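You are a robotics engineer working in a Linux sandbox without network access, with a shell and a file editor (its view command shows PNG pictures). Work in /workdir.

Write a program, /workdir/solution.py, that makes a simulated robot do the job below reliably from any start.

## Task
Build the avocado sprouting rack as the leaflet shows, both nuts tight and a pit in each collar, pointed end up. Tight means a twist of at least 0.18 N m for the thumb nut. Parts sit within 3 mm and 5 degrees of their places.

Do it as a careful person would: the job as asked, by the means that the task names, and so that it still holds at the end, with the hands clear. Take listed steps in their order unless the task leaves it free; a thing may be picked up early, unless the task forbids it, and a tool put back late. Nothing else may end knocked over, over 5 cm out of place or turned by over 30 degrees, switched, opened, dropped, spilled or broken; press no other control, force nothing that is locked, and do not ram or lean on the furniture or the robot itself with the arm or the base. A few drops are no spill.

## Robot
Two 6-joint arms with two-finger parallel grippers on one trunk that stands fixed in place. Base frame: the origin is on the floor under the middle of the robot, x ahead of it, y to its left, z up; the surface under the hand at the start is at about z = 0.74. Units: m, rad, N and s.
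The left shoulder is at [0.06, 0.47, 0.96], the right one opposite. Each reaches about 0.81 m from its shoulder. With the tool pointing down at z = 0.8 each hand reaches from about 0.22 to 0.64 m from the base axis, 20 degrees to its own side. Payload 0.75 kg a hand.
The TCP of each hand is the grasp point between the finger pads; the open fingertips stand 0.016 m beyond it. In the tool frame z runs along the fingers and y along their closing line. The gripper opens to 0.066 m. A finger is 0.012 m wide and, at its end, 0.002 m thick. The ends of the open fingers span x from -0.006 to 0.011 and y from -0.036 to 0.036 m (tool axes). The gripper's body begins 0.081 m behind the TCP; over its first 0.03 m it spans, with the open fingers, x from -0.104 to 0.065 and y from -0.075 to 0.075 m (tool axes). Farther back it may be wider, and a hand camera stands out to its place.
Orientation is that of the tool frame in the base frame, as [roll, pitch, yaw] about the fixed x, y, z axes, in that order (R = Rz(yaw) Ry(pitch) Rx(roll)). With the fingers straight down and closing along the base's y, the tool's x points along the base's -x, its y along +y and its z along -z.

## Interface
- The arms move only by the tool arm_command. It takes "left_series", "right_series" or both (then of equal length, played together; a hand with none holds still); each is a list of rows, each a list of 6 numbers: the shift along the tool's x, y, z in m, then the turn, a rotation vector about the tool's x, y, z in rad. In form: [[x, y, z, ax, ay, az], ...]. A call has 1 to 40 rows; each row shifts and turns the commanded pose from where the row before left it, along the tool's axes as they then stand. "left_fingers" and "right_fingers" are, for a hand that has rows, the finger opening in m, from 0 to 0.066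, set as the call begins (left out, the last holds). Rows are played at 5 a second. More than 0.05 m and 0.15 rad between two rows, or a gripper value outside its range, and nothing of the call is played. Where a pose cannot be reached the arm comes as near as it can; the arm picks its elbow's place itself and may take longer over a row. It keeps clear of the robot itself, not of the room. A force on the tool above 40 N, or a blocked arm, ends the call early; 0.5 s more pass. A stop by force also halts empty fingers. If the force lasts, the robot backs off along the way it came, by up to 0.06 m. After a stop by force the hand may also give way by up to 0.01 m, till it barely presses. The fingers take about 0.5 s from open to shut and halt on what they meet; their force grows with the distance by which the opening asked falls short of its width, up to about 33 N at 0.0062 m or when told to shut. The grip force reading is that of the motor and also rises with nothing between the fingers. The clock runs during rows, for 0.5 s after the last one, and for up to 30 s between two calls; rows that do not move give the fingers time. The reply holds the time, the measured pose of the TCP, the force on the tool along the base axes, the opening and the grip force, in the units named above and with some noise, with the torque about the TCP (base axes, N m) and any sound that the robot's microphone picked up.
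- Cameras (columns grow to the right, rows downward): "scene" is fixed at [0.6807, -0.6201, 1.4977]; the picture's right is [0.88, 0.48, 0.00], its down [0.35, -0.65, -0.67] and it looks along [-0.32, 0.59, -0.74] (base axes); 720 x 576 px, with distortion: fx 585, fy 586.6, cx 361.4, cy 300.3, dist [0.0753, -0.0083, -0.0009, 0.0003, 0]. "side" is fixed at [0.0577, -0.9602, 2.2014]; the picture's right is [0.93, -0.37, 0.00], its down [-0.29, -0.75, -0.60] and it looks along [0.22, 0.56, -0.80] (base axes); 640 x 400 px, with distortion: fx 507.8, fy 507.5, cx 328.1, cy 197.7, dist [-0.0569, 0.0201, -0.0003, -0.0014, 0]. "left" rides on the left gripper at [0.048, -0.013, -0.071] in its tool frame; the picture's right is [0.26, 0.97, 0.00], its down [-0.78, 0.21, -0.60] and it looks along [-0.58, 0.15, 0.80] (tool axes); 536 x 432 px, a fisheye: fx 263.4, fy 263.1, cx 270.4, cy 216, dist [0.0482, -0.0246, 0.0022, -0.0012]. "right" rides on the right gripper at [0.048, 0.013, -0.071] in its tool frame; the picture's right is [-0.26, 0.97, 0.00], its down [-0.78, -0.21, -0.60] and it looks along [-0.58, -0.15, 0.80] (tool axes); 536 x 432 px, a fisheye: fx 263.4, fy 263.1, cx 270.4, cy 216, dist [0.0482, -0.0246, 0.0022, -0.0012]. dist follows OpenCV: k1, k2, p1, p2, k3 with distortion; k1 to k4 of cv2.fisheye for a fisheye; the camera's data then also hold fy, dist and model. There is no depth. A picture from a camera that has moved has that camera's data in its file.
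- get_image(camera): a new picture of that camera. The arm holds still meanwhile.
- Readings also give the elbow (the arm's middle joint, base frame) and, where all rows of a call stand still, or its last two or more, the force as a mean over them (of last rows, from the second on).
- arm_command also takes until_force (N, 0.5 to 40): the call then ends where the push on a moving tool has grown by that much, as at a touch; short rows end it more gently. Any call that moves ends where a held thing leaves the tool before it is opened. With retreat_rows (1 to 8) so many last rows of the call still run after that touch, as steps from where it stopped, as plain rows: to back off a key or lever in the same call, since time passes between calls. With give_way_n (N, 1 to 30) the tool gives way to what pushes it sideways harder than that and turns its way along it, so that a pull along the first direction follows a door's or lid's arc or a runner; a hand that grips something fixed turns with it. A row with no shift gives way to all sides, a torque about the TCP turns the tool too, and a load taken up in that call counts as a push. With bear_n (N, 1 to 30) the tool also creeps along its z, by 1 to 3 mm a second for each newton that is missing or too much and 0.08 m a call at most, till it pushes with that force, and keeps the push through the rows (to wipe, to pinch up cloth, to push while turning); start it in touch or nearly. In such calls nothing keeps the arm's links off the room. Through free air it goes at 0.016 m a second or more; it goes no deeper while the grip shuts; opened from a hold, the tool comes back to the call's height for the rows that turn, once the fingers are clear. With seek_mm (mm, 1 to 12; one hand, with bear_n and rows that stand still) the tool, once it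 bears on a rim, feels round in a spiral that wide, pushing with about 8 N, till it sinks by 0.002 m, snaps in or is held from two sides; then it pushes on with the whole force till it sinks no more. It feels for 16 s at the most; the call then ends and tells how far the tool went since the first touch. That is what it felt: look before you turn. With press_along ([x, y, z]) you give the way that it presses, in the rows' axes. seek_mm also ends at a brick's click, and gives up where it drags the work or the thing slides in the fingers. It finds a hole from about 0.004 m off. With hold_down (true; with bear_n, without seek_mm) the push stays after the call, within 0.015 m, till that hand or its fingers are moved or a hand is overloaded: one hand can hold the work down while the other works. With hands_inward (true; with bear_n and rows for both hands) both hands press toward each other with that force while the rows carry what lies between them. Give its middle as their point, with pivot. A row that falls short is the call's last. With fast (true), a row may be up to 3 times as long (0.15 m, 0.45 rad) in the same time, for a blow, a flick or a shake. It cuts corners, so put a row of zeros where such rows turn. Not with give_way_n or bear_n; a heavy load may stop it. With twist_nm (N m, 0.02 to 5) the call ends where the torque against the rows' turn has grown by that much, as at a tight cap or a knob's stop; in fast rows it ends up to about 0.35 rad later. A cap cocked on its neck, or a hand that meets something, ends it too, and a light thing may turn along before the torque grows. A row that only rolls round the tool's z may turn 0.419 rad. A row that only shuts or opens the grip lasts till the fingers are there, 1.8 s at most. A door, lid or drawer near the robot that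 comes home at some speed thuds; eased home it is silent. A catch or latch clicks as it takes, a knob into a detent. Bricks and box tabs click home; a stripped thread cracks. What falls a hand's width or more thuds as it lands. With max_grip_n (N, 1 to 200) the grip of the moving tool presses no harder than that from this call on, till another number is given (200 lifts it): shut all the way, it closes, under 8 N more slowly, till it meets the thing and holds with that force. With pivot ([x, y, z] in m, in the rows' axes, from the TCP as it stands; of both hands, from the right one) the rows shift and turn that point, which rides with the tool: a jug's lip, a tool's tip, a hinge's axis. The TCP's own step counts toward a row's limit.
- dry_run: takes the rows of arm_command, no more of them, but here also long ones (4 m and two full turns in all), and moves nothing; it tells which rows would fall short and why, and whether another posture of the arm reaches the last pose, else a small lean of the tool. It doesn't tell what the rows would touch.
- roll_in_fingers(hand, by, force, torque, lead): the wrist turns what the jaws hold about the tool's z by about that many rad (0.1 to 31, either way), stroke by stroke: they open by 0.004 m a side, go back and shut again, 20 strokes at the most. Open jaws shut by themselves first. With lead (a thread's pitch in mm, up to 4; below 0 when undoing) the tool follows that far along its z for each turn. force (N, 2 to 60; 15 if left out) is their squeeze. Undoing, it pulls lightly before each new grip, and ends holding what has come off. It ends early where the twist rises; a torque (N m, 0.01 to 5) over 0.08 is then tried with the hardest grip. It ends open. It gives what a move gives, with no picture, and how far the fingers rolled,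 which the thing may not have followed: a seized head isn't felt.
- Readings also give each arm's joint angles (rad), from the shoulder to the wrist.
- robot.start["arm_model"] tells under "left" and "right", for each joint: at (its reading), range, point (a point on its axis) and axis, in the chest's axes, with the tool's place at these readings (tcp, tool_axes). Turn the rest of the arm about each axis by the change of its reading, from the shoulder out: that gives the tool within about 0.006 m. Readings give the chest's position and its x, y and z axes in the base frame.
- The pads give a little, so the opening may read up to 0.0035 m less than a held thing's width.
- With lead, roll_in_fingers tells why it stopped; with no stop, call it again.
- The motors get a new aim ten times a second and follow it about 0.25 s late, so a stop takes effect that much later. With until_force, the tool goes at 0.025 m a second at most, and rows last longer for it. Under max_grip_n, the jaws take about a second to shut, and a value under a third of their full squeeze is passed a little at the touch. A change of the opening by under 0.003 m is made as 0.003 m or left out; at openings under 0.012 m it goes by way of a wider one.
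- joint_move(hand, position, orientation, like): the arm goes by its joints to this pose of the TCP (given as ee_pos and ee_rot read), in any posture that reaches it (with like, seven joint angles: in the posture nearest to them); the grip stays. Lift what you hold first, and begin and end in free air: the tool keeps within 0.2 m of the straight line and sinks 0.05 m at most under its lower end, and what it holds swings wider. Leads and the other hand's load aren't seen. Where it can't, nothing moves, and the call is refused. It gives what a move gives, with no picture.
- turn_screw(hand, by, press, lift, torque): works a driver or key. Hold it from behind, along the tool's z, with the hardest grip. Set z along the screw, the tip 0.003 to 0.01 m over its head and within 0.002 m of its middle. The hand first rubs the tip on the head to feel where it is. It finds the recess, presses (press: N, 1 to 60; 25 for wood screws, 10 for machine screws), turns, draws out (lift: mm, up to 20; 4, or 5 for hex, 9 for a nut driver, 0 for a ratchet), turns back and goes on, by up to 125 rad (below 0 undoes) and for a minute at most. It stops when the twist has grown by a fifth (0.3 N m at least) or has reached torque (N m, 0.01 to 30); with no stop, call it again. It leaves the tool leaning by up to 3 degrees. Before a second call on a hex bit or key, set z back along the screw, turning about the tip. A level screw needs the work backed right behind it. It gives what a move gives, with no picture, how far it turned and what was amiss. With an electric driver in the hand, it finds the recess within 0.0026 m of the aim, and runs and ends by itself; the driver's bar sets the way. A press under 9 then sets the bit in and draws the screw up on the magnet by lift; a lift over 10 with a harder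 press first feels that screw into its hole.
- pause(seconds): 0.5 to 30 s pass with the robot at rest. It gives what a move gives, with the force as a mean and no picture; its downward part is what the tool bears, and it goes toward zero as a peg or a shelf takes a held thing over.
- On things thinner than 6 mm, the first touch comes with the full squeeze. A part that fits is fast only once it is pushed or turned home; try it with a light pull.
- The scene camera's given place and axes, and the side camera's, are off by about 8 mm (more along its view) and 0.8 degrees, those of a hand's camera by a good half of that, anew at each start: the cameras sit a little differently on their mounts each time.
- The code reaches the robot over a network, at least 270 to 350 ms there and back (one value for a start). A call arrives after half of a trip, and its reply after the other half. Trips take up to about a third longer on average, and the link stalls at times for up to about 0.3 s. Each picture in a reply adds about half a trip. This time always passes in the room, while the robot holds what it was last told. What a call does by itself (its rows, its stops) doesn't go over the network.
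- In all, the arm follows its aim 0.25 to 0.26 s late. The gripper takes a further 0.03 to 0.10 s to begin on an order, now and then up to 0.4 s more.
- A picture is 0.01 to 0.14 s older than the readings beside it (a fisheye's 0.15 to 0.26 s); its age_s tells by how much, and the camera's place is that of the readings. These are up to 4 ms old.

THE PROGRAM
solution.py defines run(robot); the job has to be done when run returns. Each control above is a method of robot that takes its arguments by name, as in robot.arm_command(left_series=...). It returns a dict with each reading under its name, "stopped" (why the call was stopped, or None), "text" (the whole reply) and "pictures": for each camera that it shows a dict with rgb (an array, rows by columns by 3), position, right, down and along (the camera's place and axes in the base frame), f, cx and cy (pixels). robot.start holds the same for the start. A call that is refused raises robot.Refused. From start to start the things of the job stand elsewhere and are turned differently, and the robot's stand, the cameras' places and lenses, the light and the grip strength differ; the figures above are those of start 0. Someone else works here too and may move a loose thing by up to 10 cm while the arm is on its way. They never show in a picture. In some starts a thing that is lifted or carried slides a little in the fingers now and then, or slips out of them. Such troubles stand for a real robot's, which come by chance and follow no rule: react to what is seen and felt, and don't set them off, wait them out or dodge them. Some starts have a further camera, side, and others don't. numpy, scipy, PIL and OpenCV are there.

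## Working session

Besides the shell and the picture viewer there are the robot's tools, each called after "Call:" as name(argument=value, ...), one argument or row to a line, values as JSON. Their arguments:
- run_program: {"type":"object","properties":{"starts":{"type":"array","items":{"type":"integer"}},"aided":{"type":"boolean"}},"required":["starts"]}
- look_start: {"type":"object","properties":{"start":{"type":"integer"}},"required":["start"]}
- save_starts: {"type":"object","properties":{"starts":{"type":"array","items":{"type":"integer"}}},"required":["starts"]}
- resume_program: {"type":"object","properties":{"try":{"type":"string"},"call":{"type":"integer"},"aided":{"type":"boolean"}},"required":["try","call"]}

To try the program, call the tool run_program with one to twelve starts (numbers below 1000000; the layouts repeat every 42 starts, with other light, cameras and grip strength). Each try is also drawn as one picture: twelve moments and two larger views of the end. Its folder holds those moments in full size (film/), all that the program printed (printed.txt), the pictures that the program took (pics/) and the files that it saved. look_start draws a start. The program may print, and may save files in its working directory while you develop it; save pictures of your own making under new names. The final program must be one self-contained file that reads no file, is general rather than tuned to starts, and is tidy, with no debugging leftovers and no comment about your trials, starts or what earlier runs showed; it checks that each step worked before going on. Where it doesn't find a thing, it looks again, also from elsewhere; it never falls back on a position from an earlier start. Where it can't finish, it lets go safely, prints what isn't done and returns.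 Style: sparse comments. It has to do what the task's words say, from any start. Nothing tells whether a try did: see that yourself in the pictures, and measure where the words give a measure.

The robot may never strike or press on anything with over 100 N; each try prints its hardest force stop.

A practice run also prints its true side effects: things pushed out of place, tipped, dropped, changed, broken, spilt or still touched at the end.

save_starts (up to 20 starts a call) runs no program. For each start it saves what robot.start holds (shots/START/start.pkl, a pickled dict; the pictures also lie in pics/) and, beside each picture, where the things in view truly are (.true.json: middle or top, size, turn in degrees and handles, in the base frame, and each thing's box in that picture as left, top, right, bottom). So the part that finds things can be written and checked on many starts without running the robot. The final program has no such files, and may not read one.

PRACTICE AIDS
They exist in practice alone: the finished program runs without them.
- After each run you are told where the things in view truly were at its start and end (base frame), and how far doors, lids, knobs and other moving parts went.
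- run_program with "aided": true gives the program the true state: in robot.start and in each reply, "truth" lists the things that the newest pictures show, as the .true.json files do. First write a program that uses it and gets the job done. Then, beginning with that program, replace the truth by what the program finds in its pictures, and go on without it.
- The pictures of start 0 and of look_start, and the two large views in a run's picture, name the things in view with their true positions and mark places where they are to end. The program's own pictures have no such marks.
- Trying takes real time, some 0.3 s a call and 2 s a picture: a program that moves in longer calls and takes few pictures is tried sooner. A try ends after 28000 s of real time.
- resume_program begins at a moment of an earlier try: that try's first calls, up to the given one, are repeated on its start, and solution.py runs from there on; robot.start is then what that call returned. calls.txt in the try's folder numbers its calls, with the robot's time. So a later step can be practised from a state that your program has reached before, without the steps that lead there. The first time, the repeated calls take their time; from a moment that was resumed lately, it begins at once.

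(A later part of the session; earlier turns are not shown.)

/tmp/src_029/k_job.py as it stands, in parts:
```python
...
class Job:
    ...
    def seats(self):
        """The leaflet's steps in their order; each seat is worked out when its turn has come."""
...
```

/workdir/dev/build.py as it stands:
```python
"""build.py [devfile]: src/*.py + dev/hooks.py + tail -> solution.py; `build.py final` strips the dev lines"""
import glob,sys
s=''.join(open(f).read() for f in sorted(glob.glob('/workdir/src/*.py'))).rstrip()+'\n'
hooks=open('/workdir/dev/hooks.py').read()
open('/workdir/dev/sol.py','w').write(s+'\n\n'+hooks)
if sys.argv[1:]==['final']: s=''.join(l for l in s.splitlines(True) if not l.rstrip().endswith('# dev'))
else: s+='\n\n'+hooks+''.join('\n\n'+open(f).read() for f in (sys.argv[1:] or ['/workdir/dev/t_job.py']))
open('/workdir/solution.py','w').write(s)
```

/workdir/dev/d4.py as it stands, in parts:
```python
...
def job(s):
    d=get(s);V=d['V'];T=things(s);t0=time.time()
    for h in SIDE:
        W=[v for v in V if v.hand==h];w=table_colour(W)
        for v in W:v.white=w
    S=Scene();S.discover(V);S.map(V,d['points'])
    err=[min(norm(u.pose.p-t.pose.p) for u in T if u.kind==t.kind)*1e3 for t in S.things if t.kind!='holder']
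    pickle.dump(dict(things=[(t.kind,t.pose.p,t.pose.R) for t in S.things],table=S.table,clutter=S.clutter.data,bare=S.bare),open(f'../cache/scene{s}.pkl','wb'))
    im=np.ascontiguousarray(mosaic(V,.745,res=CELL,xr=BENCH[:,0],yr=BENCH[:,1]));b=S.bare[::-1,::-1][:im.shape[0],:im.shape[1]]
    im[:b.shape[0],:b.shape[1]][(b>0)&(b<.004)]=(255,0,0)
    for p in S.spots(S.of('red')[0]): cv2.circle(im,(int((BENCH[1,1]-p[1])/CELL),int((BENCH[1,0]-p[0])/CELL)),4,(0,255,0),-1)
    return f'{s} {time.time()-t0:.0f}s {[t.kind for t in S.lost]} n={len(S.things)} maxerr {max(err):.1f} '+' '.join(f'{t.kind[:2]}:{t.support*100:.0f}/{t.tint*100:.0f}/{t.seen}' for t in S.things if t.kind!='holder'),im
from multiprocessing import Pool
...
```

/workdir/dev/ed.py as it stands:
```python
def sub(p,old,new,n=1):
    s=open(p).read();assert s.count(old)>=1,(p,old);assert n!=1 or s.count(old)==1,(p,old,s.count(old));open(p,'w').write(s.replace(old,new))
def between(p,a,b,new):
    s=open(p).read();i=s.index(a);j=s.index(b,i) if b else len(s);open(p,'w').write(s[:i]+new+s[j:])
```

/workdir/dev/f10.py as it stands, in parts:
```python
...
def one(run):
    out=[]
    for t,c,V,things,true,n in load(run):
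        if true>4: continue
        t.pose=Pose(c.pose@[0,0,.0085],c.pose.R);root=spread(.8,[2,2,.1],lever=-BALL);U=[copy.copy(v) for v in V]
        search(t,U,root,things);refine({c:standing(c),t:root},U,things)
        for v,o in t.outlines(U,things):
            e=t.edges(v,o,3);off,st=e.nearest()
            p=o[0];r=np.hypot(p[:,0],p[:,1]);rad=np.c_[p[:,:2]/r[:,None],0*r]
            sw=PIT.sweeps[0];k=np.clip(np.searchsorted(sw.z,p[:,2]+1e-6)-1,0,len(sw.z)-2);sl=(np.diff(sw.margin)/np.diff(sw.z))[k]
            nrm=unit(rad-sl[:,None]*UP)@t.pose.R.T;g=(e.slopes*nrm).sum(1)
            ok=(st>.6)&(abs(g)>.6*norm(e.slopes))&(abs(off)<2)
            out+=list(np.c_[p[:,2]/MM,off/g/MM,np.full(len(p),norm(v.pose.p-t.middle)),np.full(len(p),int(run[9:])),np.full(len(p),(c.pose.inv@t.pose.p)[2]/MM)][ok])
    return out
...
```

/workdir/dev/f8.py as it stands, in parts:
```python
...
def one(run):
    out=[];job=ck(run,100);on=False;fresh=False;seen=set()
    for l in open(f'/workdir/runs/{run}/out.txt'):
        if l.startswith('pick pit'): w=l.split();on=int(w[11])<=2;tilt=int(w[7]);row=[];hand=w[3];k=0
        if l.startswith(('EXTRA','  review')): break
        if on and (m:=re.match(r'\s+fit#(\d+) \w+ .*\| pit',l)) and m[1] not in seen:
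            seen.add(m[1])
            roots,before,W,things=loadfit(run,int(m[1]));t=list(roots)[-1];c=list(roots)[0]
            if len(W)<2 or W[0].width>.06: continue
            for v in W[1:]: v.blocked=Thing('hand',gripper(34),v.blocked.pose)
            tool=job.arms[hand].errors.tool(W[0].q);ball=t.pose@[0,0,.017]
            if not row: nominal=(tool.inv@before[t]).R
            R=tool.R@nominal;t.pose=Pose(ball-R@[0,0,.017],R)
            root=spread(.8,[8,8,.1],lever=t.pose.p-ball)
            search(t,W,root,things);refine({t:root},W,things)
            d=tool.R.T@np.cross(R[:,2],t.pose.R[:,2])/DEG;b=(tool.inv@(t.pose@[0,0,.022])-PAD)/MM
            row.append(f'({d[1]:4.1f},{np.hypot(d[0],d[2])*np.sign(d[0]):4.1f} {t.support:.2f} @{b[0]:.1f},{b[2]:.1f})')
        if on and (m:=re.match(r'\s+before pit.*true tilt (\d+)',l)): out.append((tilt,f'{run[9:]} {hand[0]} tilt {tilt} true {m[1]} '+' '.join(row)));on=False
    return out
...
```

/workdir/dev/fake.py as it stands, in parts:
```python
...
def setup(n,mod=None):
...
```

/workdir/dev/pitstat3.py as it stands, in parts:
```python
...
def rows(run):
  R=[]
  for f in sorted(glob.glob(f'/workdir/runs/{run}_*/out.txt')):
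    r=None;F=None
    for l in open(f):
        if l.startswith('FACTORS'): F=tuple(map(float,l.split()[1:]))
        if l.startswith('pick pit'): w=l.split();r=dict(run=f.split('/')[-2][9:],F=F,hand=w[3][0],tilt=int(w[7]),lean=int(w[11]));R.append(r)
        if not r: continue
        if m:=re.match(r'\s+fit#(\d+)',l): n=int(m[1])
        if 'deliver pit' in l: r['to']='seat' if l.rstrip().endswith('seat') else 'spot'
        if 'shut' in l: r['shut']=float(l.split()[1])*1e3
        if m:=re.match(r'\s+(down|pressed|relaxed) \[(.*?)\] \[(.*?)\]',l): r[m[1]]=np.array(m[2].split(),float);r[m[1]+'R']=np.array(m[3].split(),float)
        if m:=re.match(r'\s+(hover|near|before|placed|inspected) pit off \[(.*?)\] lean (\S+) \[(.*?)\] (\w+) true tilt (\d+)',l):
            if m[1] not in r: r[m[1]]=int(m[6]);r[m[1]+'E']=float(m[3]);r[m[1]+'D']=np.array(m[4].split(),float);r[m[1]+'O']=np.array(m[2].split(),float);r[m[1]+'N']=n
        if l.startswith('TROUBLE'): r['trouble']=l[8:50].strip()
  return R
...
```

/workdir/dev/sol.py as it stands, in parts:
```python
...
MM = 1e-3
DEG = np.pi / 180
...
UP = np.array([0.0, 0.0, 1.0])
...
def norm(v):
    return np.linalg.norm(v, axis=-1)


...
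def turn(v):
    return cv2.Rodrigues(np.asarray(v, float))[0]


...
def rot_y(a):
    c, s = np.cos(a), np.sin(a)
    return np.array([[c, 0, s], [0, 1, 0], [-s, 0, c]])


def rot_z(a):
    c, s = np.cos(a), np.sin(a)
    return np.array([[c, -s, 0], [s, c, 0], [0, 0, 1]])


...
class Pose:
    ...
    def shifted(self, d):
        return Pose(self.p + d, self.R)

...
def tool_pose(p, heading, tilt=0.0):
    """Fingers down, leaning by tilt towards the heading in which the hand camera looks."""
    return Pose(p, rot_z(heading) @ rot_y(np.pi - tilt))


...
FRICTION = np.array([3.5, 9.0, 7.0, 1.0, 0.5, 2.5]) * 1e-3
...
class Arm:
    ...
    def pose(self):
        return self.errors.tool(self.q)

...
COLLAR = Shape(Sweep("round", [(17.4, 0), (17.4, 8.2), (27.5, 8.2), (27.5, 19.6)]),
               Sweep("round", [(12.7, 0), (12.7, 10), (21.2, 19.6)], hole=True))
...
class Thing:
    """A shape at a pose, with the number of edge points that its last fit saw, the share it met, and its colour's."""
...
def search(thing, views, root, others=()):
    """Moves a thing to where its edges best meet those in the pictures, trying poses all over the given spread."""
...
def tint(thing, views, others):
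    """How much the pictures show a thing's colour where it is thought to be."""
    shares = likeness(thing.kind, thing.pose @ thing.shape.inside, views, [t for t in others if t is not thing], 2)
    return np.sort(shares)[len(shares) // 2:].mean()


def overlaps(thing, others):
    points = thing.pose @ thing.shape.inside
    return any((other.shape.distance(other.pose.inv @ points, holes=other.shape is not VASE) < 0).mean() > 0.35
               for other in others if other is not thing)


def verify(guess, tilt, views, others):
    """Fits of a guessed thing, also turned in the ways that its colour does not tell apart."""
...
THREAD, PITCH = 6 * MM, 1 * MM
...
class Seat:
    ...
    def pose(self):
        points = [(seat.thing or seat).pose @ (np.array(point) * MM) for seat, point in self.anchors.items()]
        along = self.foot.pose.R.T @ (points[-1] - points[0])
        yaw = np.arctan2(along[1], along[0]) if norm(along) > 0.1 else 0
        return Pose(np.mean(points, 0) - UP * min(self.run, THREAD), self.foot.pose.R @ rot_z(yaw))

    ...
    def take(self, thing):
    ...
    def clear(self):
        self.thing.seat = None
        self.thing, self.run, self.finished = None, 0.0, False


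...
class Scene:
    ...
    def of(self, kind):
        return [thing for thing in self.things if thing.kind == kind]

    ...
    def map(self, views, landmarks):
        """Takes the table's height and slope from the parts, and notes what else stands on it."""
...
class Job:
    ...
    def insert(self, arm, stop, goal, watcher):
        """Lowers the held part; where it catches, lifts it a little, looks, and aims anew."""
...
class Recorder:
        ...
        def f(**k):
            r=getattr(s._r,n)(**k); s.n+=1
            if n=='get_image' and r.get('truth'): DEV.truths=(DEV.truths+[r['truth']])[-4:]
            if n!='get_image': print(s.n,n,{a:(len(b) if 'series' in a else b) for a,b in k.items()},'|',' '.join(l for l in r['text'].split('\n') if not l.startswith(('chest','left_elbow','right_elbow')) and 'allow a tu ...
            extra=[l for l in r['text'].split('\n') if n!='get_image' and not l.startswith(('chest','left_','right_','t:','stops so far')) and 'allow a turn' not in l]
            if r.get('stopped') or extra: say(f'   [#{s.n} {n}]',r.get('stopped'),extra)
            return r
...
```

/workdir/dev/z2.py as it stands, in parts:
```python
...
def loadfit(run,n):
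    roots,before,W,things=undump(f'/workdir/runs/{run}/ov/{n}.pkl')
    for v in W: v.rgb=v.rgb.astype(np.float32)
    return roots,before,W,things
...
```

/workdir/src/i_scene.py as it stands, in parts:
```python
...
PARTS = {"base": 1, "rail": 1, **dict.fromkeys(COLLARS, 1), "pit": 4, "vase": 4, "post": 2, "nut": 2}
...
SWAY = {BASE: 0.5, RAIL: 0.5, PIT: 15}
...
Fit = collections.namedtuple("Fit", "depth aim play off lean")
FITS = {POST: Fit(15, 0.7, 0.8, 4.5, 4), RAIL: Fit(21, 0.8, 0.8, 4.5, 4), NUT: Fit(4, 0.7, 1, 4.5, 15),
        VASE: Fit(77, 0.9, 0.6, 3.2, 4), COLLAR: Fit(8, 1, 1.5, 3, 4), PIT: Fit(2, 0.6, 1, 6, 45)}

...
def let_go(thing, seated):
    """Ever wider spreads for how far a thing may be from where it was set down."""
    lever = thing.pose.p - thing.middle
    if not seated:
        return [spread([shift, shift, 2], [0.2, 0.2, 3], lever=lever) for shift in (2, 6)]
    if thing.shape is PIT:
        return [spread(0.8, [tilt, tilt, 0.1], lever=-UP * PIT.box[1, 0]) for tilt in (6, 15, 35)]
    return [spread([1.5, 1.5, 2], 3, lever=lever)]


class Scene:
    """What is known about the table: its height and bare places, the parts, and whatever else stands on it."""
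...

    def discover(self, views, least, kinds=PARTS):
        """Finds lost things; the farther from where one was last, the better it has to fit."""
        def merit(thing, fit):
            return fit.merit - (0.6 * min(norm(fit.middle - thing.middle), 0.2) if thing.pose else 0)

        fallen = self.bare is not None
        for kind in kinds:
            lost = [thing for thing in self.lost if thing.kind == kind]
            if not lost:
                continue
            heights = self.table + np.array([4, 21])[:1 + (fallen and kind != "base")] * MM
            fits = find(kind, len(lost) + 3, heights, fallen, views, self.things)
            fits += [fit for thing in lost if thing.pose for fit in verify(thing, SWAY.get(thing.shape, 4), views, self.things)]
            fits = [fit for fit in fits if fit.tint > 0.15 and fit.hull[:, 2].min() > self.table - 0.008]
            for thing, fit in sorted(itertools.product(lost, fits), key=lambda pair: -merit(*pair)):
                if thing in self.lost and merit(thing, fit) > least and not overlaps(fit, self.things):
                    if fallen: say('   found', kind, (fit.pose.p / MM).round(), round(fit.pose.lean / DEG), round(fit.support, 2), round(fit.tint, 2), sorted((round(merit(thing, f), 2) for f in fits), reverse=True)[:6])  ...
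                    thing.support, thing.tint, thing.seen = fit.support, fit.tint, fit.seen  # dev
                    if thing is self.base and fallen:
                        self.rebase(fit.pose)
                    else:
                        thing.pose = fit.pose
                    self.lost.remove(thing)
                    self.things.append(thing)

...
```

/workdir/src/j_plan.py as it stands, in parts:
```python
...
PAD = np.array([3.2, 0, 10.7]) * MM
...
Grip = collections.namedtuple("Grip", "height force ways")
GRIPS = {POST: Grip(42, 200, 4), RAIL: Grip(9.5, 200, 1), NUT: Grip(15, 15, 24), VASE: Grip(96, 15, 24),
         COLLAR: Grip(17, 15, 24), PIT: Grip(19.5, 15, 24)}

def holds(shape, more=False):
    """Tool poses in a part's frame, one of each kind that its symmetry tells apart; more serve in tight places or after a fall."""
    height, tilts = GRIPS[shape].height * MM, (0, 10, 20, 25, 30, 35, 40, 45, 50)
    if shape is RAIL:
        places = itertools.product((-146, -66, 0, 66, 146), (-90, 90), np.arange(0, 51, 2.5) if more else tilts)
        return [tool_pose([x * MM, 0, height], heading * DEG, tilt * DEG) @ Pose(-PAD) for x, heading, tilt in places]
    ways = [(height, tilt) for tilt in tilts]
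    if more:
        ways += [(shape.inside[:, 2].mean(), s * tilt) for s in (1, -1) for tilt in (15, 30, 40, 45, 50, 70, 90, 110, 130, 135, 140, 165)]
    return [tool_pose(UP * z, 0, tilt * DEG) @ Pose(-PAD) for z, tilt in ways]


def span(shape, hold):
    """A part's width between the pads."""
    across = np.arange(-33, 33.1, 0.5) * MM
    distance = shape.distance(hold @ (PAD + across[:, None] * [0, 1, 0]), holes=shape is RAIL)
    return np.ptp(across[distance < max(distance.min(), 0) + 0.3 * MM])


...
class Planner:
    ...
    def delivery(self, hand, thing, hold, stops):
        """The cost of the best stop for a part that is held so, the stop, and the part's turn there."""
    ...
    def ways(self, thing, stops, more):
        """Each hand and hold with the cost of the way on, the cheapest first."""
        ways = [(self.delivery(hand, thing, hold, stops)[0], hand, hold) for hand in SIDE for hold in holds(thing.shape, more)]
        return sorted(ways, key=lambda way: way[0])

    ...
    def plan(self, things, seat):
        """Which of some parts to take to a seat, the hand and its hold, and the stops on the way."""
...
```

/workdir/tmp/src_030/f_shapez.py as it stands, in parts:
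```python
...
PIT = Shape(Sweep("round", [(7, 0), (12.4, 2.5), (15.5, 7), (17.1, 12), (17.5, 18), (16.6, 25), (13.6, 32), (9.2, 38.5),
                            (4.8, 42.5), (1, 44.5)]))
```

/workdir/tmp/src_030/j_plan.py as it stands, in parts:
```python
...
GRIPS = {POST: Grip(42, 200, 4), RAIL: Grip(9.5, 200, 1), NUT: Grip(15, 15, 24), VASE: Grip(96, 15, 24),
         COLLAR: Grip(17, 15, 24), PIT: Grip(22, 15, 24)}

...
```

```bash
cd /workdir; cp -r src tmp/src_031; cat > dev/g1.py <<'EOF'
"""can the planner right a pit that leans in its collar?"""
from fake import *
import collections
BALL=np.array([0,0,.0175])
def built(n):
    J,R=setup(n);S=J.scene
    for seat in J.seats:
        t=next(t for t in S.of(seat.kind) if not t.seat);seat.run=THREAD*(seat.kind=='nut');t.pose=seat.pose;seat.take(t)
    return J
def test(a):
    n,k=a;sol.FRICTION[:]=1e-6
    J=built(n);rng=np.random.default_rng(n*100+k);seat=J.seats[-4+k%4];pit=seat.thing;seat.clear();out=[]
    for lean in LEANS:
        d=rng.uniform(0,2*np.pi);R=turn(np.array([np.cos(d),np.sin(d),0])*lean*DEG)
        pit.pose=Pose(seat.pose@BALL-R@BALL-UP*SINK*(lean>20),R);t=time.time()
        try:
            _,hand,hold,stops=J.planner.plan([pit],seat);c,stop,_=J.planner.delivery(hand,pit,hold,stops)
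            res='seat' if stop is seat else 'spot' if stop.pose.lean<.3 else 'side'
        except Failed: res='FAIL'
        out.append((lean,res,time.time()-t))
    return out
LEANS=(8,15,30,45,60,90);SINK=.002
if __name__=='__main__':
    from multiprocessing import Pool
    if sys.argv[1:]: LEANS=tuple(map(int,sys.argv[1:]))
    A=sum(Pool(2).map(test,[(n,k) for n in (0,1,3,4,7,8,11,15) for k in range(4)],1),[])
    for l in LEANS: print(l,dict(collections.Counter(r for a,r,t in A if a==l)),f'{np.mean([t for a,r,t in A if a==l]):.1f}s')
EOF
python3 - <<'EOF'
import sys;sys.path.insert(0,'/workdir/dev')
from ed import *
sub('/workdir/src/j_plan.py','PIT: Grip(19.5, 15, 24)','PIT: Grip(22, 15, 24)')
EOF
python3 dev/build.py; cd dev; time OMP_NUM_THREADS=1 timeout 570 python3 g1.py 8 30 55
```

```text
8 {'seat': 32} 1.4s
30 {'seat': 24, 'FAIL': 7, 'spot': 1} 6.8s
55 {'FAIL': 27, 'seat': 5} 6.6s
real	4m2.267s
user	7m41.187s
sys	0m1.285s
```

```bash
cd /workdir; python3 - <<'EOF'
import sys;sys.path.insert(0,'/workdir/dev')
from ed import *
between('/workdir/src/j_plan.py','    ways = [(height, tilt) for tilt in tilts]','def span(','''    ways = [tool_pose(UP * height, 0, tilt * DEG) @ Pose(-PAD) for tilt in tilts]
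    if more:
        middle, pad = (BALL, PAD + UP * 4.5 * MM) if shape is PIT else (UP * shape.inside[:, 2].mean(), PAD)
        tilts = (15, 30, 40, 45, 50, 70, 90, 110, 130, 135, 140, 165)
        ways += [tool_pose(middle, 0, sign * tilt * DEG) @ Pose(-pad) for sign in (1, -1) for tilt in tilts]
    return ways


''')
sub('/workdir/src/f_shapez.py','''                            (4.8, 42.5), (1, 44.5)]))
''','''                            (4.8, 42.5), (1, 44.5)]))
BALL = UP * 17.5 * MM  # the middle of a pit's round end
''')
sub('/workdir/src/i_scene.py','lever=-UP * PIT.box[1, 0])','lever=-BALL)')
EOF
python3 dev/build.py; cd dev; time OMP_NUM_THREADS=1 timeout 570 python3 g1.py 30 55 80
```

```text
30 {'seat': 27, 'spot': 2, 'FAIL': 3} 5.4s
55 {'FAIL': 12, 'seat': 17, 'side': 3} 5.2s
80 {'seat': 5, 'FAIL': 18, 'side': 9} 5.3s
real	4m18.648s
user	8m17.682s
sys	0m1.141s
```

```bash
cd /workdir; python3 - <<'EOF'
import sys;sys.path.insert(0,'/workdir/dev')
from ed import *
between('/workdir/src/j_plan.py','        middle, pad = (BALL','def span(','''        middle, back, skews = (BALL, 4.5 * MM, (0, -25, 25)) if shape is PIT else (UP * shape.inside[:, 2].mean(), 0, (0,))
        for skew, sign, tilt in itertools.product(skews, (1, -1), (15, 30, 40, 45, 50, 70, 90, 110, 130, 135, 140, 165)):
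            ways.append(Pose(middle, turn([skew * DEG, 0, 0])) @ tool_pose(0 * UP, 0, sign * tilt * DEG) @ Pose(-PAD - UP * back))
    return ways


''')
EOF
python3 dev/build.py; cd dev; time OMP_NUM_THREADS=1 timeout 575 python3 g1.py 55 80
```

```text
55 {'seat': 17, 'side': 12, 'FAIL': 3} 15.1s
80 {'side': 24, 'seat': 1, 'FAIL': 7} 14.9s
real	8m5.276s
user	15m48.351s
sys	0m0.957s
```

```bash
cd /workdir; sed -i 's/(BALL, 4.5 \* MM, (0, -25, 25))/(BALL, 5.5 * MM, (0, -25, 25))/' src/j_plan.py; cat > dev/g2.py <<'EOF'
from pitstat3 import *
R=[r for r in rows(sys.argv[1]) if 'inspected' in r and 'before' in r]
def st(name,S):
    if S: print(f'{name:34s} n={len(S):3d}',' '.join(f"{k} {np.median([r[k] for r in S]):.0f}/{np.mean([min(r[k],12) for r in S]):.1f}" for k in ('hover','near','before','inspected')),f"ok {np.mean([r['inspected']<=3 for r in S]):.2f} bad {np.mean([r['inspected']>=10 for r in S]):.2f}")
nm=np.linalg.norm
for lo,hi in ((-9,-.8),(-.8,-.2),(-.2,.4),(.4,1),(1,2),(2,9)):
    st(f'relaxed z {lo}..{hi}',[r for r in R if lo<=r['relaxed'][2]<hi])
for lo,hi in ((0,.7),(.7,1.2),(1.2,1.8),(1.8,9)):
    st(f'z<.6, xy {lo}..{hi}',[r for r in R if r['relaxed'][2]<.6 and lo<=nm(r['relaxed'][:2])<hi])
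for lo,hi in ((0,.3),(.3,.6),(.6,1),(1,9)):
    st(f'relax move {lo}..{hi}',[r for r in R if lo<=nm(r['relaxed']-r['pressed'])<hi])
for p in (3,7):
  for w in (0,1):
    S=[r for r in R if r['F'][2]==p and r['F'][3]==w];a=np.array([(r['down'][2],r['pressed'][2],r['relaxed'][2],nm(r['down'][:2]),nm(r['pressed'][:2]),nm(r['relaxed'][:2])) for r in S]);print(p,w,len(S),a.mean(0).round(1),a.std(0).round(1));st('',S)
for r in R:
    if r['inspected']>=5 and r['relaxed'][2]<.6: print(r['run'],r['F'],r['hand'],r['tilt'],r['lean'],r['down'],r['pressed'],r['relaxed'],r['near'],r['before'],r['placed'],r['inspected'])
EOF
cd dev; python3 g2.py 031
```

```text
relaxed z -9..-0.8                 n=  3 hover 5/5.3 near 5/4.7 before 5/5.0 inspected 6/5.3 ok 0.00 bad 0.00
relaxed z -0.8..-0.2               n= 24 hover 2/2.3 near 2/2.1 before 3/3.0 inspected 3/3.7 ok 0.58 bad 0.08
relaxed z -0.2..0.4                n= 45 hover 2/2.1 near 2/2.0 before 2/2.6 inspected 3/3.4 ok 0.67 bad 0.09
relaxed z 0.4..1                   n= 56 hover 1/1.3 near 1/1.2 before 1/1.4 inspected 1/2.0 ok 0.86 bad 0.02
relaxed z 1..2                     n= 30 hover 2/1.8 near 2/1.7 before 1/1.8 inspected 2/3.4 ok 0.73 bad 0.07
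relaxed z 2..9                     n= 13 hover 2/1.9 near 2/1.9 before 2/2.3 inspected 13/9.2 ok 0.08 bad 0.62
z<.6, xy 0..0.7                    n= 30 hover 2/2.7 near 2/2.5 before 2/2.9 inspected 3/3.7 ok 0.57 bad 0.10
z<.6, xy 0.7..1.2                  n= 19 hover 1/1.6 near 1/1.4 before 1/2.6 inspected 2/3.2 ok 0.68 bad 0.05
z<.6, xy 1.2..1.8                  n= 21 hover 2/1.9 near 2/1.6 before 2/2.1 inspected 3/2.5 ok 0.81 bad 0.00
z<.6, xy 1.8..9                    n= 16 hover 1/1.7 near 1/1.6 before 2/2.5 inspected 2/4.0 ok 0.56 bad 0.19
relax move 0..0.3                  n= 51 hover 2/2.0 near 2/1.8 before 2/2.2 inspected 2/2.6 ok 0.75 bad 0.02
relax move 0.3..0.6                n= 63 hover 1/2.0 near 1/1.8 before 1/2.1 inspected 2/2.9 ok 0.75 bad 0.08
relax move 0.6..1                  n= 25 hover 1/1.5 near 1/1.6 before 1/1.8 inspected 2/3.7 ok 0.68 bad 0.08
relax move 1..9                    n= 32 hover 2/1.8 near 2/1.5 before 2/2.4 inspected 4/5.7 ok 0.41 bad 0.28
3 0 41 [1.6 0.8 1.1 1.  1.  1.4] [1.2 0.9 1.2 0.6 0.6 0.9]
                                   n= 41 hover 1/1.6 near 1/1.5 before 1/1.9 inspected 2/4.1 ok 0.66 bad 0.17
3 1 51 [1.4 0.3 0.6 0.8 1.2 1.5] [0.8 0.6 0.8 0.5 0.6 0.7]
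                                   n= 51 hover 2/2.0 near 2/2.0 before 2/2.2 inspected 3/3.5 ok 0.63 bad 0.08
7 0 41 [1.1 0.3 0.5 0.7 0.8 0.9] [0.9 0.6 0.9 0.4 0.6 0.7]
                                   n= 41 hover 1/1.9 near 1/1.7 before 1/2.0 inspected 2/3.0 ok 0.66 bad 0.07
7 1 38 [1.1 0.  0.2 0.8 1.2 1.3] [1.  0.7 0.7 0.4 0.7 0.7]
                                   n= 38 hover 2/1.9 near 2/1.7 before 2/2.4 inspected 2/3.1 ok 0.76 bad 0.08
0 (22.0, 15.0, 7.0, 1.0) l 10 3 [-0.5  0.7 -0.6] [-2.1  1.8 -0.8] [-2.1  1.3 -0.8] 2 4 12 12
0 (22.0, 200.0, 7.0, 0.0) r 0 7 [0.7 0.7 2.1] [-0.4 -0.2 -0.6] [-0.4 -0.3 -0.4] 5 5 5 5
0 (19.5, 200.0, 3.0, 1.0) l 10 11 [-0.  -1.   0.5] [ 1.4  0.7 -0.9] [ 2.3  0.2 -0.7] 4 4 10 10
1 (19.5, 15.0, 3.0, 1.0) l 25 0 [0.2 0.6 1.4] [-1.4  0.8 -0.8] [-0.8 -0.1 -0.4] 0 4 7 7
1 (22.0, 15.0, 7.0, 1.0) r 20 26 [-0.   0.7  0.3] [-0.1 -0.5 -1.2] [-0.2  0.3 -1.1] 4 5 6 6
1 (19.5, 200.0, 7.0, 0.0) r 0 6 [0.1 0.6 1. ] [-0.   0.3 -0.9] [ 0.1  0.3 -0.8] 7 8 8 8
11 (22.0, 15.0, 3.0, 1.0) r 10 1 [-0.3 -0.1  1.6] [-0.6 -0.2  0.1] [-0.7 -0.5  0.2] 5 7 7 7
12 (19.5, 15.0, 7.0, 1.0) r 0 4 [ 1.2  0.1 -0. ] [ 0.2 -0.1 -1.5] [ 0.1 -0.2 -1.4] 5 6 6 6
12 (22.0, 15.0, 7.0, 1.0) r 0 4 [ 0.6 -0.1  2.6] [-0.1  0.3 -0.6] [-1. -0. -0.] 2 7 8 8
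17 (19.5, 200.0, 7.0, 1.0) l 20 1 [1.  0.1 1.9] [-0.2 -0.9  0.1] [-0.3 -0.9  0.1] 3 6 10 10
17 (19.5, 15.0, 3.0, 0.0) l 20 0 [-0.2  0.4 -0.2] [-0.5  0.5 -0.3] [-1.7  0.7  0.4] 0 4 6 6
17 (22.0, 15.0, 7.0, 1.0) l 10 3 [-0.  -0.9 -0. ] [-0.2 -0.2 -0.4] [-0.6 -0.1 -0.3] 3 6 5 5
17 (22.0, 200.0, 3.0, 0.0) l 10 0 [ 0.6 -0.8  3. ] [0.2 0.1 0.4] [-0.1  0.3  0.2] 0 6 10 10
17 (19.5, 15.0, 3.0, 0.0) l 20 1 [ 0.2 -1.5  1.5] [ 0.5 -1.8 -0.6] [ 1.3 -3.5 -0.5] 3 4 6 6
19 (19.5, 15.0, 7.0, 1.0) l 30 0 [ 2.1 -0.7  2.8] [ 1.6 -1.3  0. ] [ 2.5 -1.7  0.4] 0 2 10 10
2 (22.0, 15.0, 3.0, 1.0) l 20 0 [ 1.5 -0.4  0.8] [ 2.   0.4 -0.6] [ 1.9  0.3 -0.5] 3 6 6 6
2 (22.0, 15.0, 7.0, 0.0) l 10 4 [ 0.8 -1.   2.8] [-0.  -0.2 -0.1] [-0.  -0.1 -0. ] 4 4 5 5
2 (22.0, 200.0, 3.0, 0.0) r 30 7 [1.4 0.4 3.5] [ 0.4 -0.2  0.3] [0.6 0.3 0.2] 8 5 6 6
2 (19.5, 15.0, 7.0, 0.0) l 0 2 [-0.5  0.4  1.7] [-2.2  1.6 -0.1] [-1.4  1.   0.1] 5 6 9 9
2 (19.5, 15.0, 7.0, 0.0) l 20 3 [0.2 0.6 0.7] [ 0.6  0.3 -0.3] [ 0.5 -0.  -0.1] 6 7 10 10
3 (19.5, 15.0, 3.0, 1.0) r 10 3 [0.2 0.1 1.9] [-0.3 -0.3  0.3] [ 0.2 -0.4  0.3] 3 3 10 10
```

```bash
cd /workdir/dev; python3 pitstat3.py 031; cd ..; for s in 3 8 11 15 7 19; do echo == $s; grep -n -A3 "TROUBLE.*not where" runs/031_start$s/out.txt | cut -c1-170 | head -12; grep -n "found" runs/031_start$s/out.txt | cut -c1-150| head; done
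```

```text
171
tilt<=10               n=113 hover 2/1.9 near 2/1.8 before 2/2.2 inspected 2/3.1 ok 0.69 bad 0.06
  height=19.5          n= 44 hover 2/2.1 near 2/1.8 before 2/2.2 inspected 2/3.5 ok 0.70 bad 0.11
  height=22.0          n= 69 hover 2/1.8 near 2/1.8 before 2/2.1 inspected 2/2.9 ok 0.68 bad 0.03
  grip=15.0            n= 61 hover 2/1.8 near 2/1.7 before 2/2.1 inspected 3/3.4 ok 0.69 bad 0.07
  grip=200.0           n= 52 hover 2/2.0 near 2/1.9 before 2/2.2 inspected 2/2.8 ok 0.69 bad 0.06
  press=3.0            n= 55 hover 2/1.8 near 2/1.7 before 2/2.0 inspected 2/3.4 ok 0.67 bad 0.09
  press=7.0            n= 58 hover 2/2.1 near 2/1.9 before 2/2.3 inspected 2/2.9 ok 0.71 bad 0.03
  wriggle=0.0          n= 50 hover 1/1.8 near 2/1.6 before 2/2.1 inspected 2/2.9 ok 0.70 bad 0.04
  wriggle=1.0          n= 63 hover 2/2.0 near 2/1.9 before 2/2.2 inspected 3/3.4 ok 0.68 bad 0.08
  fresh                n= 25 hover 1/0.7 near 0/0.4 before 1/1.0 inspected 1/2.0 ok 0.92 bad 0.08
  lean1-5              n= 67 hover 2/2.1 near 2/2.1 before 2/2.4 inspected 3/3.5 ok 0.61 bad 0.04
  lean>5               n= 21 hover 2/2.7 near 2/2.3 before 2/2.5 inspected 2/3.4 ok 0.67 bad 0.10
tilt>=15               n= 58 hover 1/1.7 near 1/1.6 before 2/2.1 inspected 2/4.0 ok 0.64 bad 0.17
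  height=19.5          n= 25 hover 1/1.6 near 1/1.7 before 2/2.3 inspected 3/4.8 ok 0.56 bad 0.24
  height=22.0          n= 33 hover 1/1.8 near 1/1.6 before 1/2.0 inspected 2/3.5 ok 0.70 bad 0.12
  grip=15.0            n= 33 hover 1/1.7 near 1/1.6 before 2/2.3 inspected 2/3.9 ok 0.61 bad 0.15
  grip=200.0           n= 25 hover 1/1.7 near 1/1.7 before 1/1.9 inspected 3/4.2 ok 0.68 bad 0.20
  press=3.0            n= 37 hover 1/1.8 near 2/1.8 before 2/2.2 inspected 3/4.4 ok 0.59 bad 0.16
  press=7.0            n= 21 hover 1/1.5 near 1/1.3 before 1/2.0 inspected 2/3.4 ok 0.71 bad 0.19
  wriggle=0.0          n= 32 hover 1/1.6 near 1/1.5 before 1/1.8 inspected 2/4.7 ok 0.59 bad 0.25
  wriggle=1.0          n= 26 hover 1/1.9 near 2/1.8 before 2/2.6 inspected 3/3.2 ok 0.69 bad 0.08
  fresh                n= 24 hover 1/0.7 near 0/0.6 before 1/1.6 inspected 2/3.9 ok 0.62 bad 0.17
  lean1-5              n= 23 hover 2/2.0 near 2/2.0 before 2/2.4 inspected 3/4.1 ok 0.70 bad 0.22
  lean>5               n= 11 hover 2/3.2 near 2/3.0 before 2/2.6 inspected 3/4.3 ok 0.55 bad 0.09
0 2 89 inspect 0.4+-0.8 min 0.2 placed 2.2+-2.5
3 4 43 inspect -0.2+-1.2 min 0.9 placed 0.6+-2.4
5 6 13 inspect 0.3+-0.9 min 3.7 placed -0.6+-2.0
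7 11 15 inspect -0.1+-1.0 min 5.9 placed -1.0+-3.0
12 90 11 inspect -2.7+-4.7 min 10.4 placed -10.6+-11.9
== 3
610:TROUBLE the red collar is not where it should be
611-   lost red [498. 187. 742.] 0.07 215 0.09
612-    route left level 0.135 slack 7 rows 25 ways (0, 0)
613-    route right level 0.135 slack 19 rows 23 ways (0, 0)
626:   found red [551. 203. 742.] 1 0.72 0.88 [np.float64(0.87), np.float64(0.86), np.float64(0.58), np.float64(0.58), np.float64(0.57), np.float64(0.
1354:   found pit [501. -44. 866.] 16 0.79 0.88 [np.float64(0.96)]
== 8
688:TROUBLE the red collar is not where it should be
689-   lost red [517. 134. 741.] 0.06 215 0.09
690-    route left level 0.135 slack 10 rows 27 ways (0, 0)
691-    route right level 0.135 slack 19 rows 23 ways (0, 0)
705:   found red [604. 158. 739.] 0 0.69 0.92 [np.float64(0.82), np.float64(0.65), np.float64(0.58), np.float64(0.57), np.float64(0.56), np.float64(0.
968:   found pit [ 379. -192.  760.] 100 0.86 0.82 [np.float64(0.94), np.float64(0.78), np.float64(0.76), np.float64(0.71), np.float64(0.65), np.float
1347:   found pit [ 504. -229.  868.] 15 0.77 0.83 [np.float64(0.95), np.float64(0.21)]
== 11
509:TROUBLE the yellow collar is not where it should be
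510-   lost yellow [540. 201. 741.] 0.05 211 0.08
511-    route left level 0.135 slack 7 rows 23 ways (0, 0)
512-    route right level 0.135 slack 19 rows 23 ways (0, 0)
522:   found yellow [586. 240. 741.] 0 0.75 0.88 [np.float64(0.89), np.float64(0.61), np.float64(0.61), np.float64(0.61), np.float64(0.6), np.float64(
853:   found pit [321. -32. 739.] 1 0.93 0.83 [np.float64(1.11), np.float64(1.09), np.float64(0.75), np.float64(0.74), np.float64(0.68), np.float64(0.
== 15
638:TROUBLE the white collar is not where it should be
639-   lost white [658. 185. 744.] 0.11 212 0.32
640-    route left level 0.135 slack 11 rows 29 ways (0, 0)
641-    route right level 0.135 slack 19 rows 23 ways (0, 0)
651:   found white [590. 185. 744.] 1 0.76 0.93 [np.float64(0.89), np.float64(0.68), np.float64(0.64), np.float64(0.48), np.float64(0.44), np.float64(
== 7
122:TROUBLE the rail is not where it should be
123-   lost rail [609. -24. 743.] 0.06 251 0.25
124-   lost base [445. -30. 741.] 0.63 452 0.77
125-    route right level 0.135 slack 6 rows 18 ways (0, 0)
131:   found base [444. -31. 743.] 0 0.7 0.94 [np.float64(0.88), np.float64(0.88), np.float64(0.71), np.float64(0.53), np.float64(0.51)]
132:   found rail [653.  31. 743.] 0 0.89 0.85 [np.float64(1.03), np.float64(1.03), np.float64(0.81), np.float64(0.8), np.float64(0.8), np.float64(0.7
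== 19
366:TROUBLE the nut is not where it should be
367-   lost nut [ 415. -473.  745.] 0.04 93 0.1
368-    route right level 0.135 slack 16 rows 16 ways (0, 0)
369-    route right level 0.135 slack 19 rows 16 ways (0, 0)
373:   found nut [ 420. -377.  742.] 0 0.73 0.72 [np.float64(0.85), np.float64(0.84), np.float64(0.56), np.float64(0.55), np.float64(0.54), np.float64
```

```bash
cd /workdir; cat dev/z2.py | head -24; sed -n 1199,1247p runs/031_start4/out.txt | cut -c1-170; grep -n "inspected.*true tilt [2-9][0-9]" runs/031_*/out.txt | cut -c1-170 | awk -F: '{k=$1; sub(/.*true tilt /,"",$0); if (!(k $0 in s)) {s[k $0]=1; print k, $0}}'
```

```text
from offl import *
import sol,glob,os
def loadfit(run,n):
    roots,before,W,things=undump(f'/workdir/runs/{run}/ov/{n}.pkl')
    for v in W: v.rgb=v.rgb.astype(np.float32)
    return roots,before,W,things
if __name__=='__main__':
  for run in sys.argv[1:]:
    for n in sorted(int(os.path.basename(f)[:-4]) for f in glob.glob(f'/workdir/runs/{run}/ov/*.pkl')):
        roots,before,W,things=loadfit(run,n)
        if len(W)!=2 or W[0].hand==W[1].hand: continue
        job=undump(sorted(glob.glob(f'/workdir/runs/{run}/ck/*.pkl'))[0])
        t=list(roots)[-1];out=[]
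        big=[x for x in things if x.kind=='base' or x.kind=='rail' and x.seat]
        for v in W:
            v.pose=job.arms[v.hand].errors.camera(v.q)
        keep={x:x.pose for x in big}
        for v in W:
            for x in big:
                x.pose=keep[x];root=spread(3,.4);search(x,[v],root,things);refine({x:root},[v],things)
                c=keep[x].inv@t.pose.p
                out.append(f'{x.kind[0]} {x.support:.2f}/{x.seen:3d} '+' '.join(f'{a:4.1f}' for a in (x.pose@c-t.pose.p)/MM));x.pose=keep[x]
        print(n,t.kind,' | '.join(out))
FACTORS 19.5 200 7 0
TROUBLE no hand can bring a pit to its place
    route left level 0.135 slack 4 rows 21 ways (0, 0)
    route right level 0.135 slack 19 rows 26 ways (0, 0)
    route right level 0.135 slack 19 rows 13 ways (0, 0)
    route right level 0.135 slack 19 rows 26 ways (0, 0)
    route left level 0.135 slack 19 rows 30 ways (0, 0)
    route left level 0.135 slack 19 rows 18 ways (0, 0)
    route left level 0.135 slack 13 rows 16 ways (0, 0)
      align 2.5 0.63/846 [-0.6  0.3 -0. ] [-0.   0.  -0.1] [-0.1 -0.2 -0.1]
      align 3.0 0.68/991 [ 0.3 -0.3  0.1] [ 0.1 -0.2  0.1] [-0.5  0.1 -0.1]
      align 3.0 0.67/702 [-2.  -1.4 -0. ] [-0.2  0.6 -0.1] [-0.5  0.1 -0.1]
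      fit#1243 base 0.53/329/0.48 [-0.0 -0.0 0.0] [-0.0 -0.0 -0.0]
      align 2.5 0.63/846 [-0.  0.  0.] [ 0. -0. -0.] [-0.5  0.1 -0.1]
      align 3.0 0.67/701 [-0.6 -0.9 -0.5] [-0.2  0.6 -0.1] [-0.4  0.1 -0.1]
      align 3.0 0.68/727 [ 0.4 -0.6  0.3] [ 0.   0.3 -0. ] [-0.4  0.1 -0.1]
      align 3.0 0.59/720 [ 1.  -1.8 -1. ] [-0.1  0.1 -0.2] [-0.4  0.1 -0.1]
      fit#1243 vase 0.63/115/0.61 [-0.0 -0.0 -0.0] [0.1 0.1 1.0] | yellow 0.72/533/0.77 [-0.3 0.2 0.2] [1.0 0.5 0.9]
  review yellow off [ 1.8 -0.5  0.3] lean 1.3 [1.  0.8] holds true tilt 0 z 0.868 off [0. 0.] its tilt 0
      align 2.5 0.65/728 [ 0.4 -0.6  0.3] [0. 0. 0.] [-0.4  0.1 -0.1]
      align 3.0 0.63/842 [-0.1  0.4 -0.6] [-0.1  0.2 -0.2] [-0.  -0.4  0.2]
      align 3.0 0.68/707 [-0.7 -0.4 -0.6] [-0.2  0.7 -0.1] [-0.  -0.4  0.2]
      align 3.0 0.67/981 [-0.5  0.1 -0.1] [ 0.1 -0.2  0. ] [-0.  -0.4  0.2]
      fit#1243 blue 0.71/506/0.83 [0.1 -0.1 -0.0] [0.0 0.2 0.3] | pit 0.66/266/0.83 [0.0 -0.2 -0.2] [0.0 -0.4 -0.0]
  review pit off [ 0.3 -0.3 -0.4] lean 1.1 [1.1 0.1] holds true tilt 4 z 0.889 off [0. 0.] its tilt 0
      align 2.5 0.67/728 [-0.1 -0.   0.1] [ 0.  0. -0.] [-0.  -0.4  0.2]
      align 3.0 0.63/846 [-0.3  0.5 -0.6] [-0.1  0.2 -0.1] [-0.1 -0.3  0.3]
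      align 3.0 0.60/717 [ 0.3 -1.  -1.3] [-0.   0.2 -0.2] [-0.1 -0.3  0.3]
      fit#1243 white 0.71/294/0.82 [-0.0 0.0 -0.0] [-0.3 -0.2 -0.1] | pit 0.74/179/0.80 [0.1 -0.0 0.0] [0.5 -0.7 0.0]
  review pit off [-0.1 -0.  -0. ] lean 2.8 [1.6 2.3] holds true tilt 0 z 0.889 off [0. 0.] its tilt 0
      align 2.5 0.63/701 [-0.9 -0.4 -0.9] [-0.  0. -0.] [-0.1 -0.3  0.3]
      align 3.0 0.59/723 [ 1.7 -0.7 -0.4] [-0.   0.2 -0.2] [-0.9 -0.6 -0.4]
      align 3.0 0.68/723 [1.  0.3 0.7] [-0.   0.2 -0.1] [-0.9 -0.6 -0.4]
      align 3.0 0.66/992 [0.5 0.6 0.7] [ 0.1 -0.2  0.1] [-0.9 -0.6 -0.4]
      fit#1243 post 0.82/124/0.43 [-0.6 0.1 0.2] [-0.1 0.0 -0.7] | nut 0.73/205/0.47 [0.2 -0.1 0.1] [1.2 -0.6 1.5]
  review nut off [ 0.1  0.1 -0.1] lean 1.4 [ 1.3 -0.5] holds 
      fit#1243 pit 0.57/228/0.77 [-4.0 3.6 2.1] [-0.1 -0.1 -2.2]
--- checkpoint 1243 t=2877.1 real=3265
    route left level 0.135 slack 19 rows 26 ways (0, 0)
    route right level 0.135 slack 6 rows 24 ways (0, 0)
    route right level 0.135 slack 9 rows 24 ways (0, 0)
    route left level 0.135 slack 19 rows 28 ways (0, 0)
      align 2.5 0.61/880 [1.3 0.6 0.6] [ 0.  -0.  -0.1] [-0.9 -0.6 -0.4]
      align 3.0 0.56/663 [ 0.3 -0.2  0.4] [ 0.2  0.2 -0.1] [0.3 0.1 0.1]
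      fit#1249 yellow 0.71/241/0.85 [0.2 -0.1 -0.0] [0.2 0.3 -0.3] | pit 0.35/105/0.67 [4.4 -5.9 1.2] [32.1 28.6 2.6]
      fit#1249 yellow 0.71/239/0.86 [0.1 0.1 -0.1] [-0.0 0.0 0.1] | pit 0.48/102/0.71 [2.8 -4.4 -2.6] [7.3 -0.2 8.4]
      fit#1249 yellow 0.71/240/0.85 [-0.2 -0.2 0.1] [0.0 -0.0 -0.1] | pit 0.34/94/0.69 [3.8 -7.1 -2.5] [58.2 21.6 10.0]
  inspected pit off [-1.2 -1.7 -4.3] lean 36.1 [-13.7 -30.8] holds true tilt 51 z 0.886 off [-3.  4.] its tilt 0
FACTORS 22.0 200 7 0
runs/031_start1/out.txt 25 z 0.888 off [-1. -3.] its tilt 0
runs/031_start15/out.txt 33 z 0.887 off [-3. -2.] its tilt 0
runs/031_start15/out.txt 55 z 0.886 off [-5. -1.] its tilt 0
runs/031_start19/out.txt 33 z 0.887 off [-4.  2.] its tilt 0
runs/031_start4/out.txt 32 z 0.888 off [-2.  4.] its tilt 0
runs/031_start4/out.txt 51 z 0.886 off [-3.  4.] its tilt 0
```

```bash
cd /workdir; python3 - <<'EOF'
import sys;sys.path.insert(0,'/workdir/dev')
from ed import *
p='/workdir/src/i_scene.py'
sub(p,'''            fits += [fit for thing in lost if thing.pose for fit in verify(thing, SWAY.get(thing.shape, 4), views, self.things)]
''','''            guesses = [thing for thing in lost if thing.pose] + [*self.tumbled(views) if fallen and kind == "pit" else ()]
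            fits += [fit for guess in guesses for fit in verify(guess, SWAY.get(guess.shape, 4), views, self.things)]
'''.replace('[*self.tumbled(views) if fallen and kind == "pit" else ()]','(list(self.tumbled(views)) if fallen and kind == "pit" else [])'))
sub(p,'''    def discover(self, views, least, kinds=PARTS):''','''    def tumbled(self, views):
        """Yields pits at all leans in the collars that seem to hold an unknown one."""
        for collar in (thing for thing in self.things if thing.shape is COLLAR):
            pit = Thing("pit", PIT, collar.pose.shifted(UP * 7.5 * MM))
            if not overlaps(pit, self.things) and tint(pit, views, self.things) > 0.2:
                yield pit
                for heading, lean in itertools.product(range(0, 180, 30), (35, 60, 85, 110)):
                    R = rot_z(heading * DEG) @ rot_y(lean * DEG)
                    yield Thing("pit", PIT, Pose(pit.pose @ BALL - R @ BALL, R))

    def discover(self, views, least, kinds=PARTS):''')
sub(p,'PIT: Fit(2, 0.6, 1, 6, 45)','PIT: Fit(2, 0.6, 1, 6, 25)')
EOF
python3 dev/build.py; cat > dev/g3.py <<'EOF'
from z2 import *
import re
for run,lo in (('031_start4',1200),('031_start15',0),('031_start19',0),('031_start17',0)):
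    L=open(f'/workdir/runs/{run}/out.txt').read().split('\n');k=0
    for i,l in enumerate(L):
        if not l.startswith('TROUBLE no hand'): continue
        prev=[x for x in L[:i] if 'inspected' in x][-1];m=next((re.search(r'fit#(\d+)',x) for x in L[i:] if 'fit#' in x),None)
        if not m or k>=4: break
        k+=1;roots,before,W,things=loadfit(run,int(m[1]));t=list(roots)[-1]
        if t.kind!='pit' or t.seat: print('skip',t.kind);continue
        S=Scene();S.things=[u for u in things if u is not t];t0=time.time()
        fits=[f for g in S.tumbled(W) for f in verify(g,15,W,S.things)];fits.sort(key=lambda f:-f.merit)
        c=min((u for u in things if u.shape is COLLAR),key=lambda u:norm(u.pose.p-t.pose.p))
        print(run,m[1],len(W),prev[prev.index('lean'):][:70],f'{time.time()-t0:.0f}s');print('   ',' | '.join(f'{f.merit:.2f} {f.pose.lean/DEG:.0f} {np.arctan2(*f.pose.R[1::-1,2])/DEG:.0f} {((f.pose@BALL-c.pose.p)/MM).round(1)}' for f in fits[:4]))
EOF
cd dev; time python3 g3.py
```

```text
skip nut
031_start4 1243 4 lean 40.2 [-22.7 -29.2] holds true tilt 51 z 0.886 off [-3.  4.] its t 11s
    0.78 116 -50 [-2.2  2.9 27.3] | 0.78 54 146 [-3.   3.4 28.3] | 0.77 125 24 [-3.7  3.4 28.5] | 0.76 35 -166 [-3.6  4.2 28.5]
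031_start4 1261 4 lean 36.1 [-13.7 -30.8] holds true tilt 51 z 0.886 off [-3.  4.] its t 13s
    0.87 50 133 [-2.6  1.  25.8] | 0.87 52 139 [-4.4  1.2 27.4] | 0.86 50 138 [-3.5  1.1 26.6] | 0.84 52 133 [-2.9  0.9 26. ]
031_start4 1279 4 lean 40.2 [-29.4 -22.3] holds true tilt 51 z 0.886 off [-3.  4.] its t 11s
    0.87 50 135 [-5.   1.3 28. ] | 0.86 116 -39 [-4.2  2.1 27.8] | 0.83 47 132 [-5.7  1.  28.3] | 0.83 53 141 [-4.4  1.8 27.8]
skip white
skip nut
skip nut
skip nut
skip nut
skip nut
skip nut
skip nut
skip nut
real	0m35.400s
user	1m1.479s
sys	0m0.140s
```

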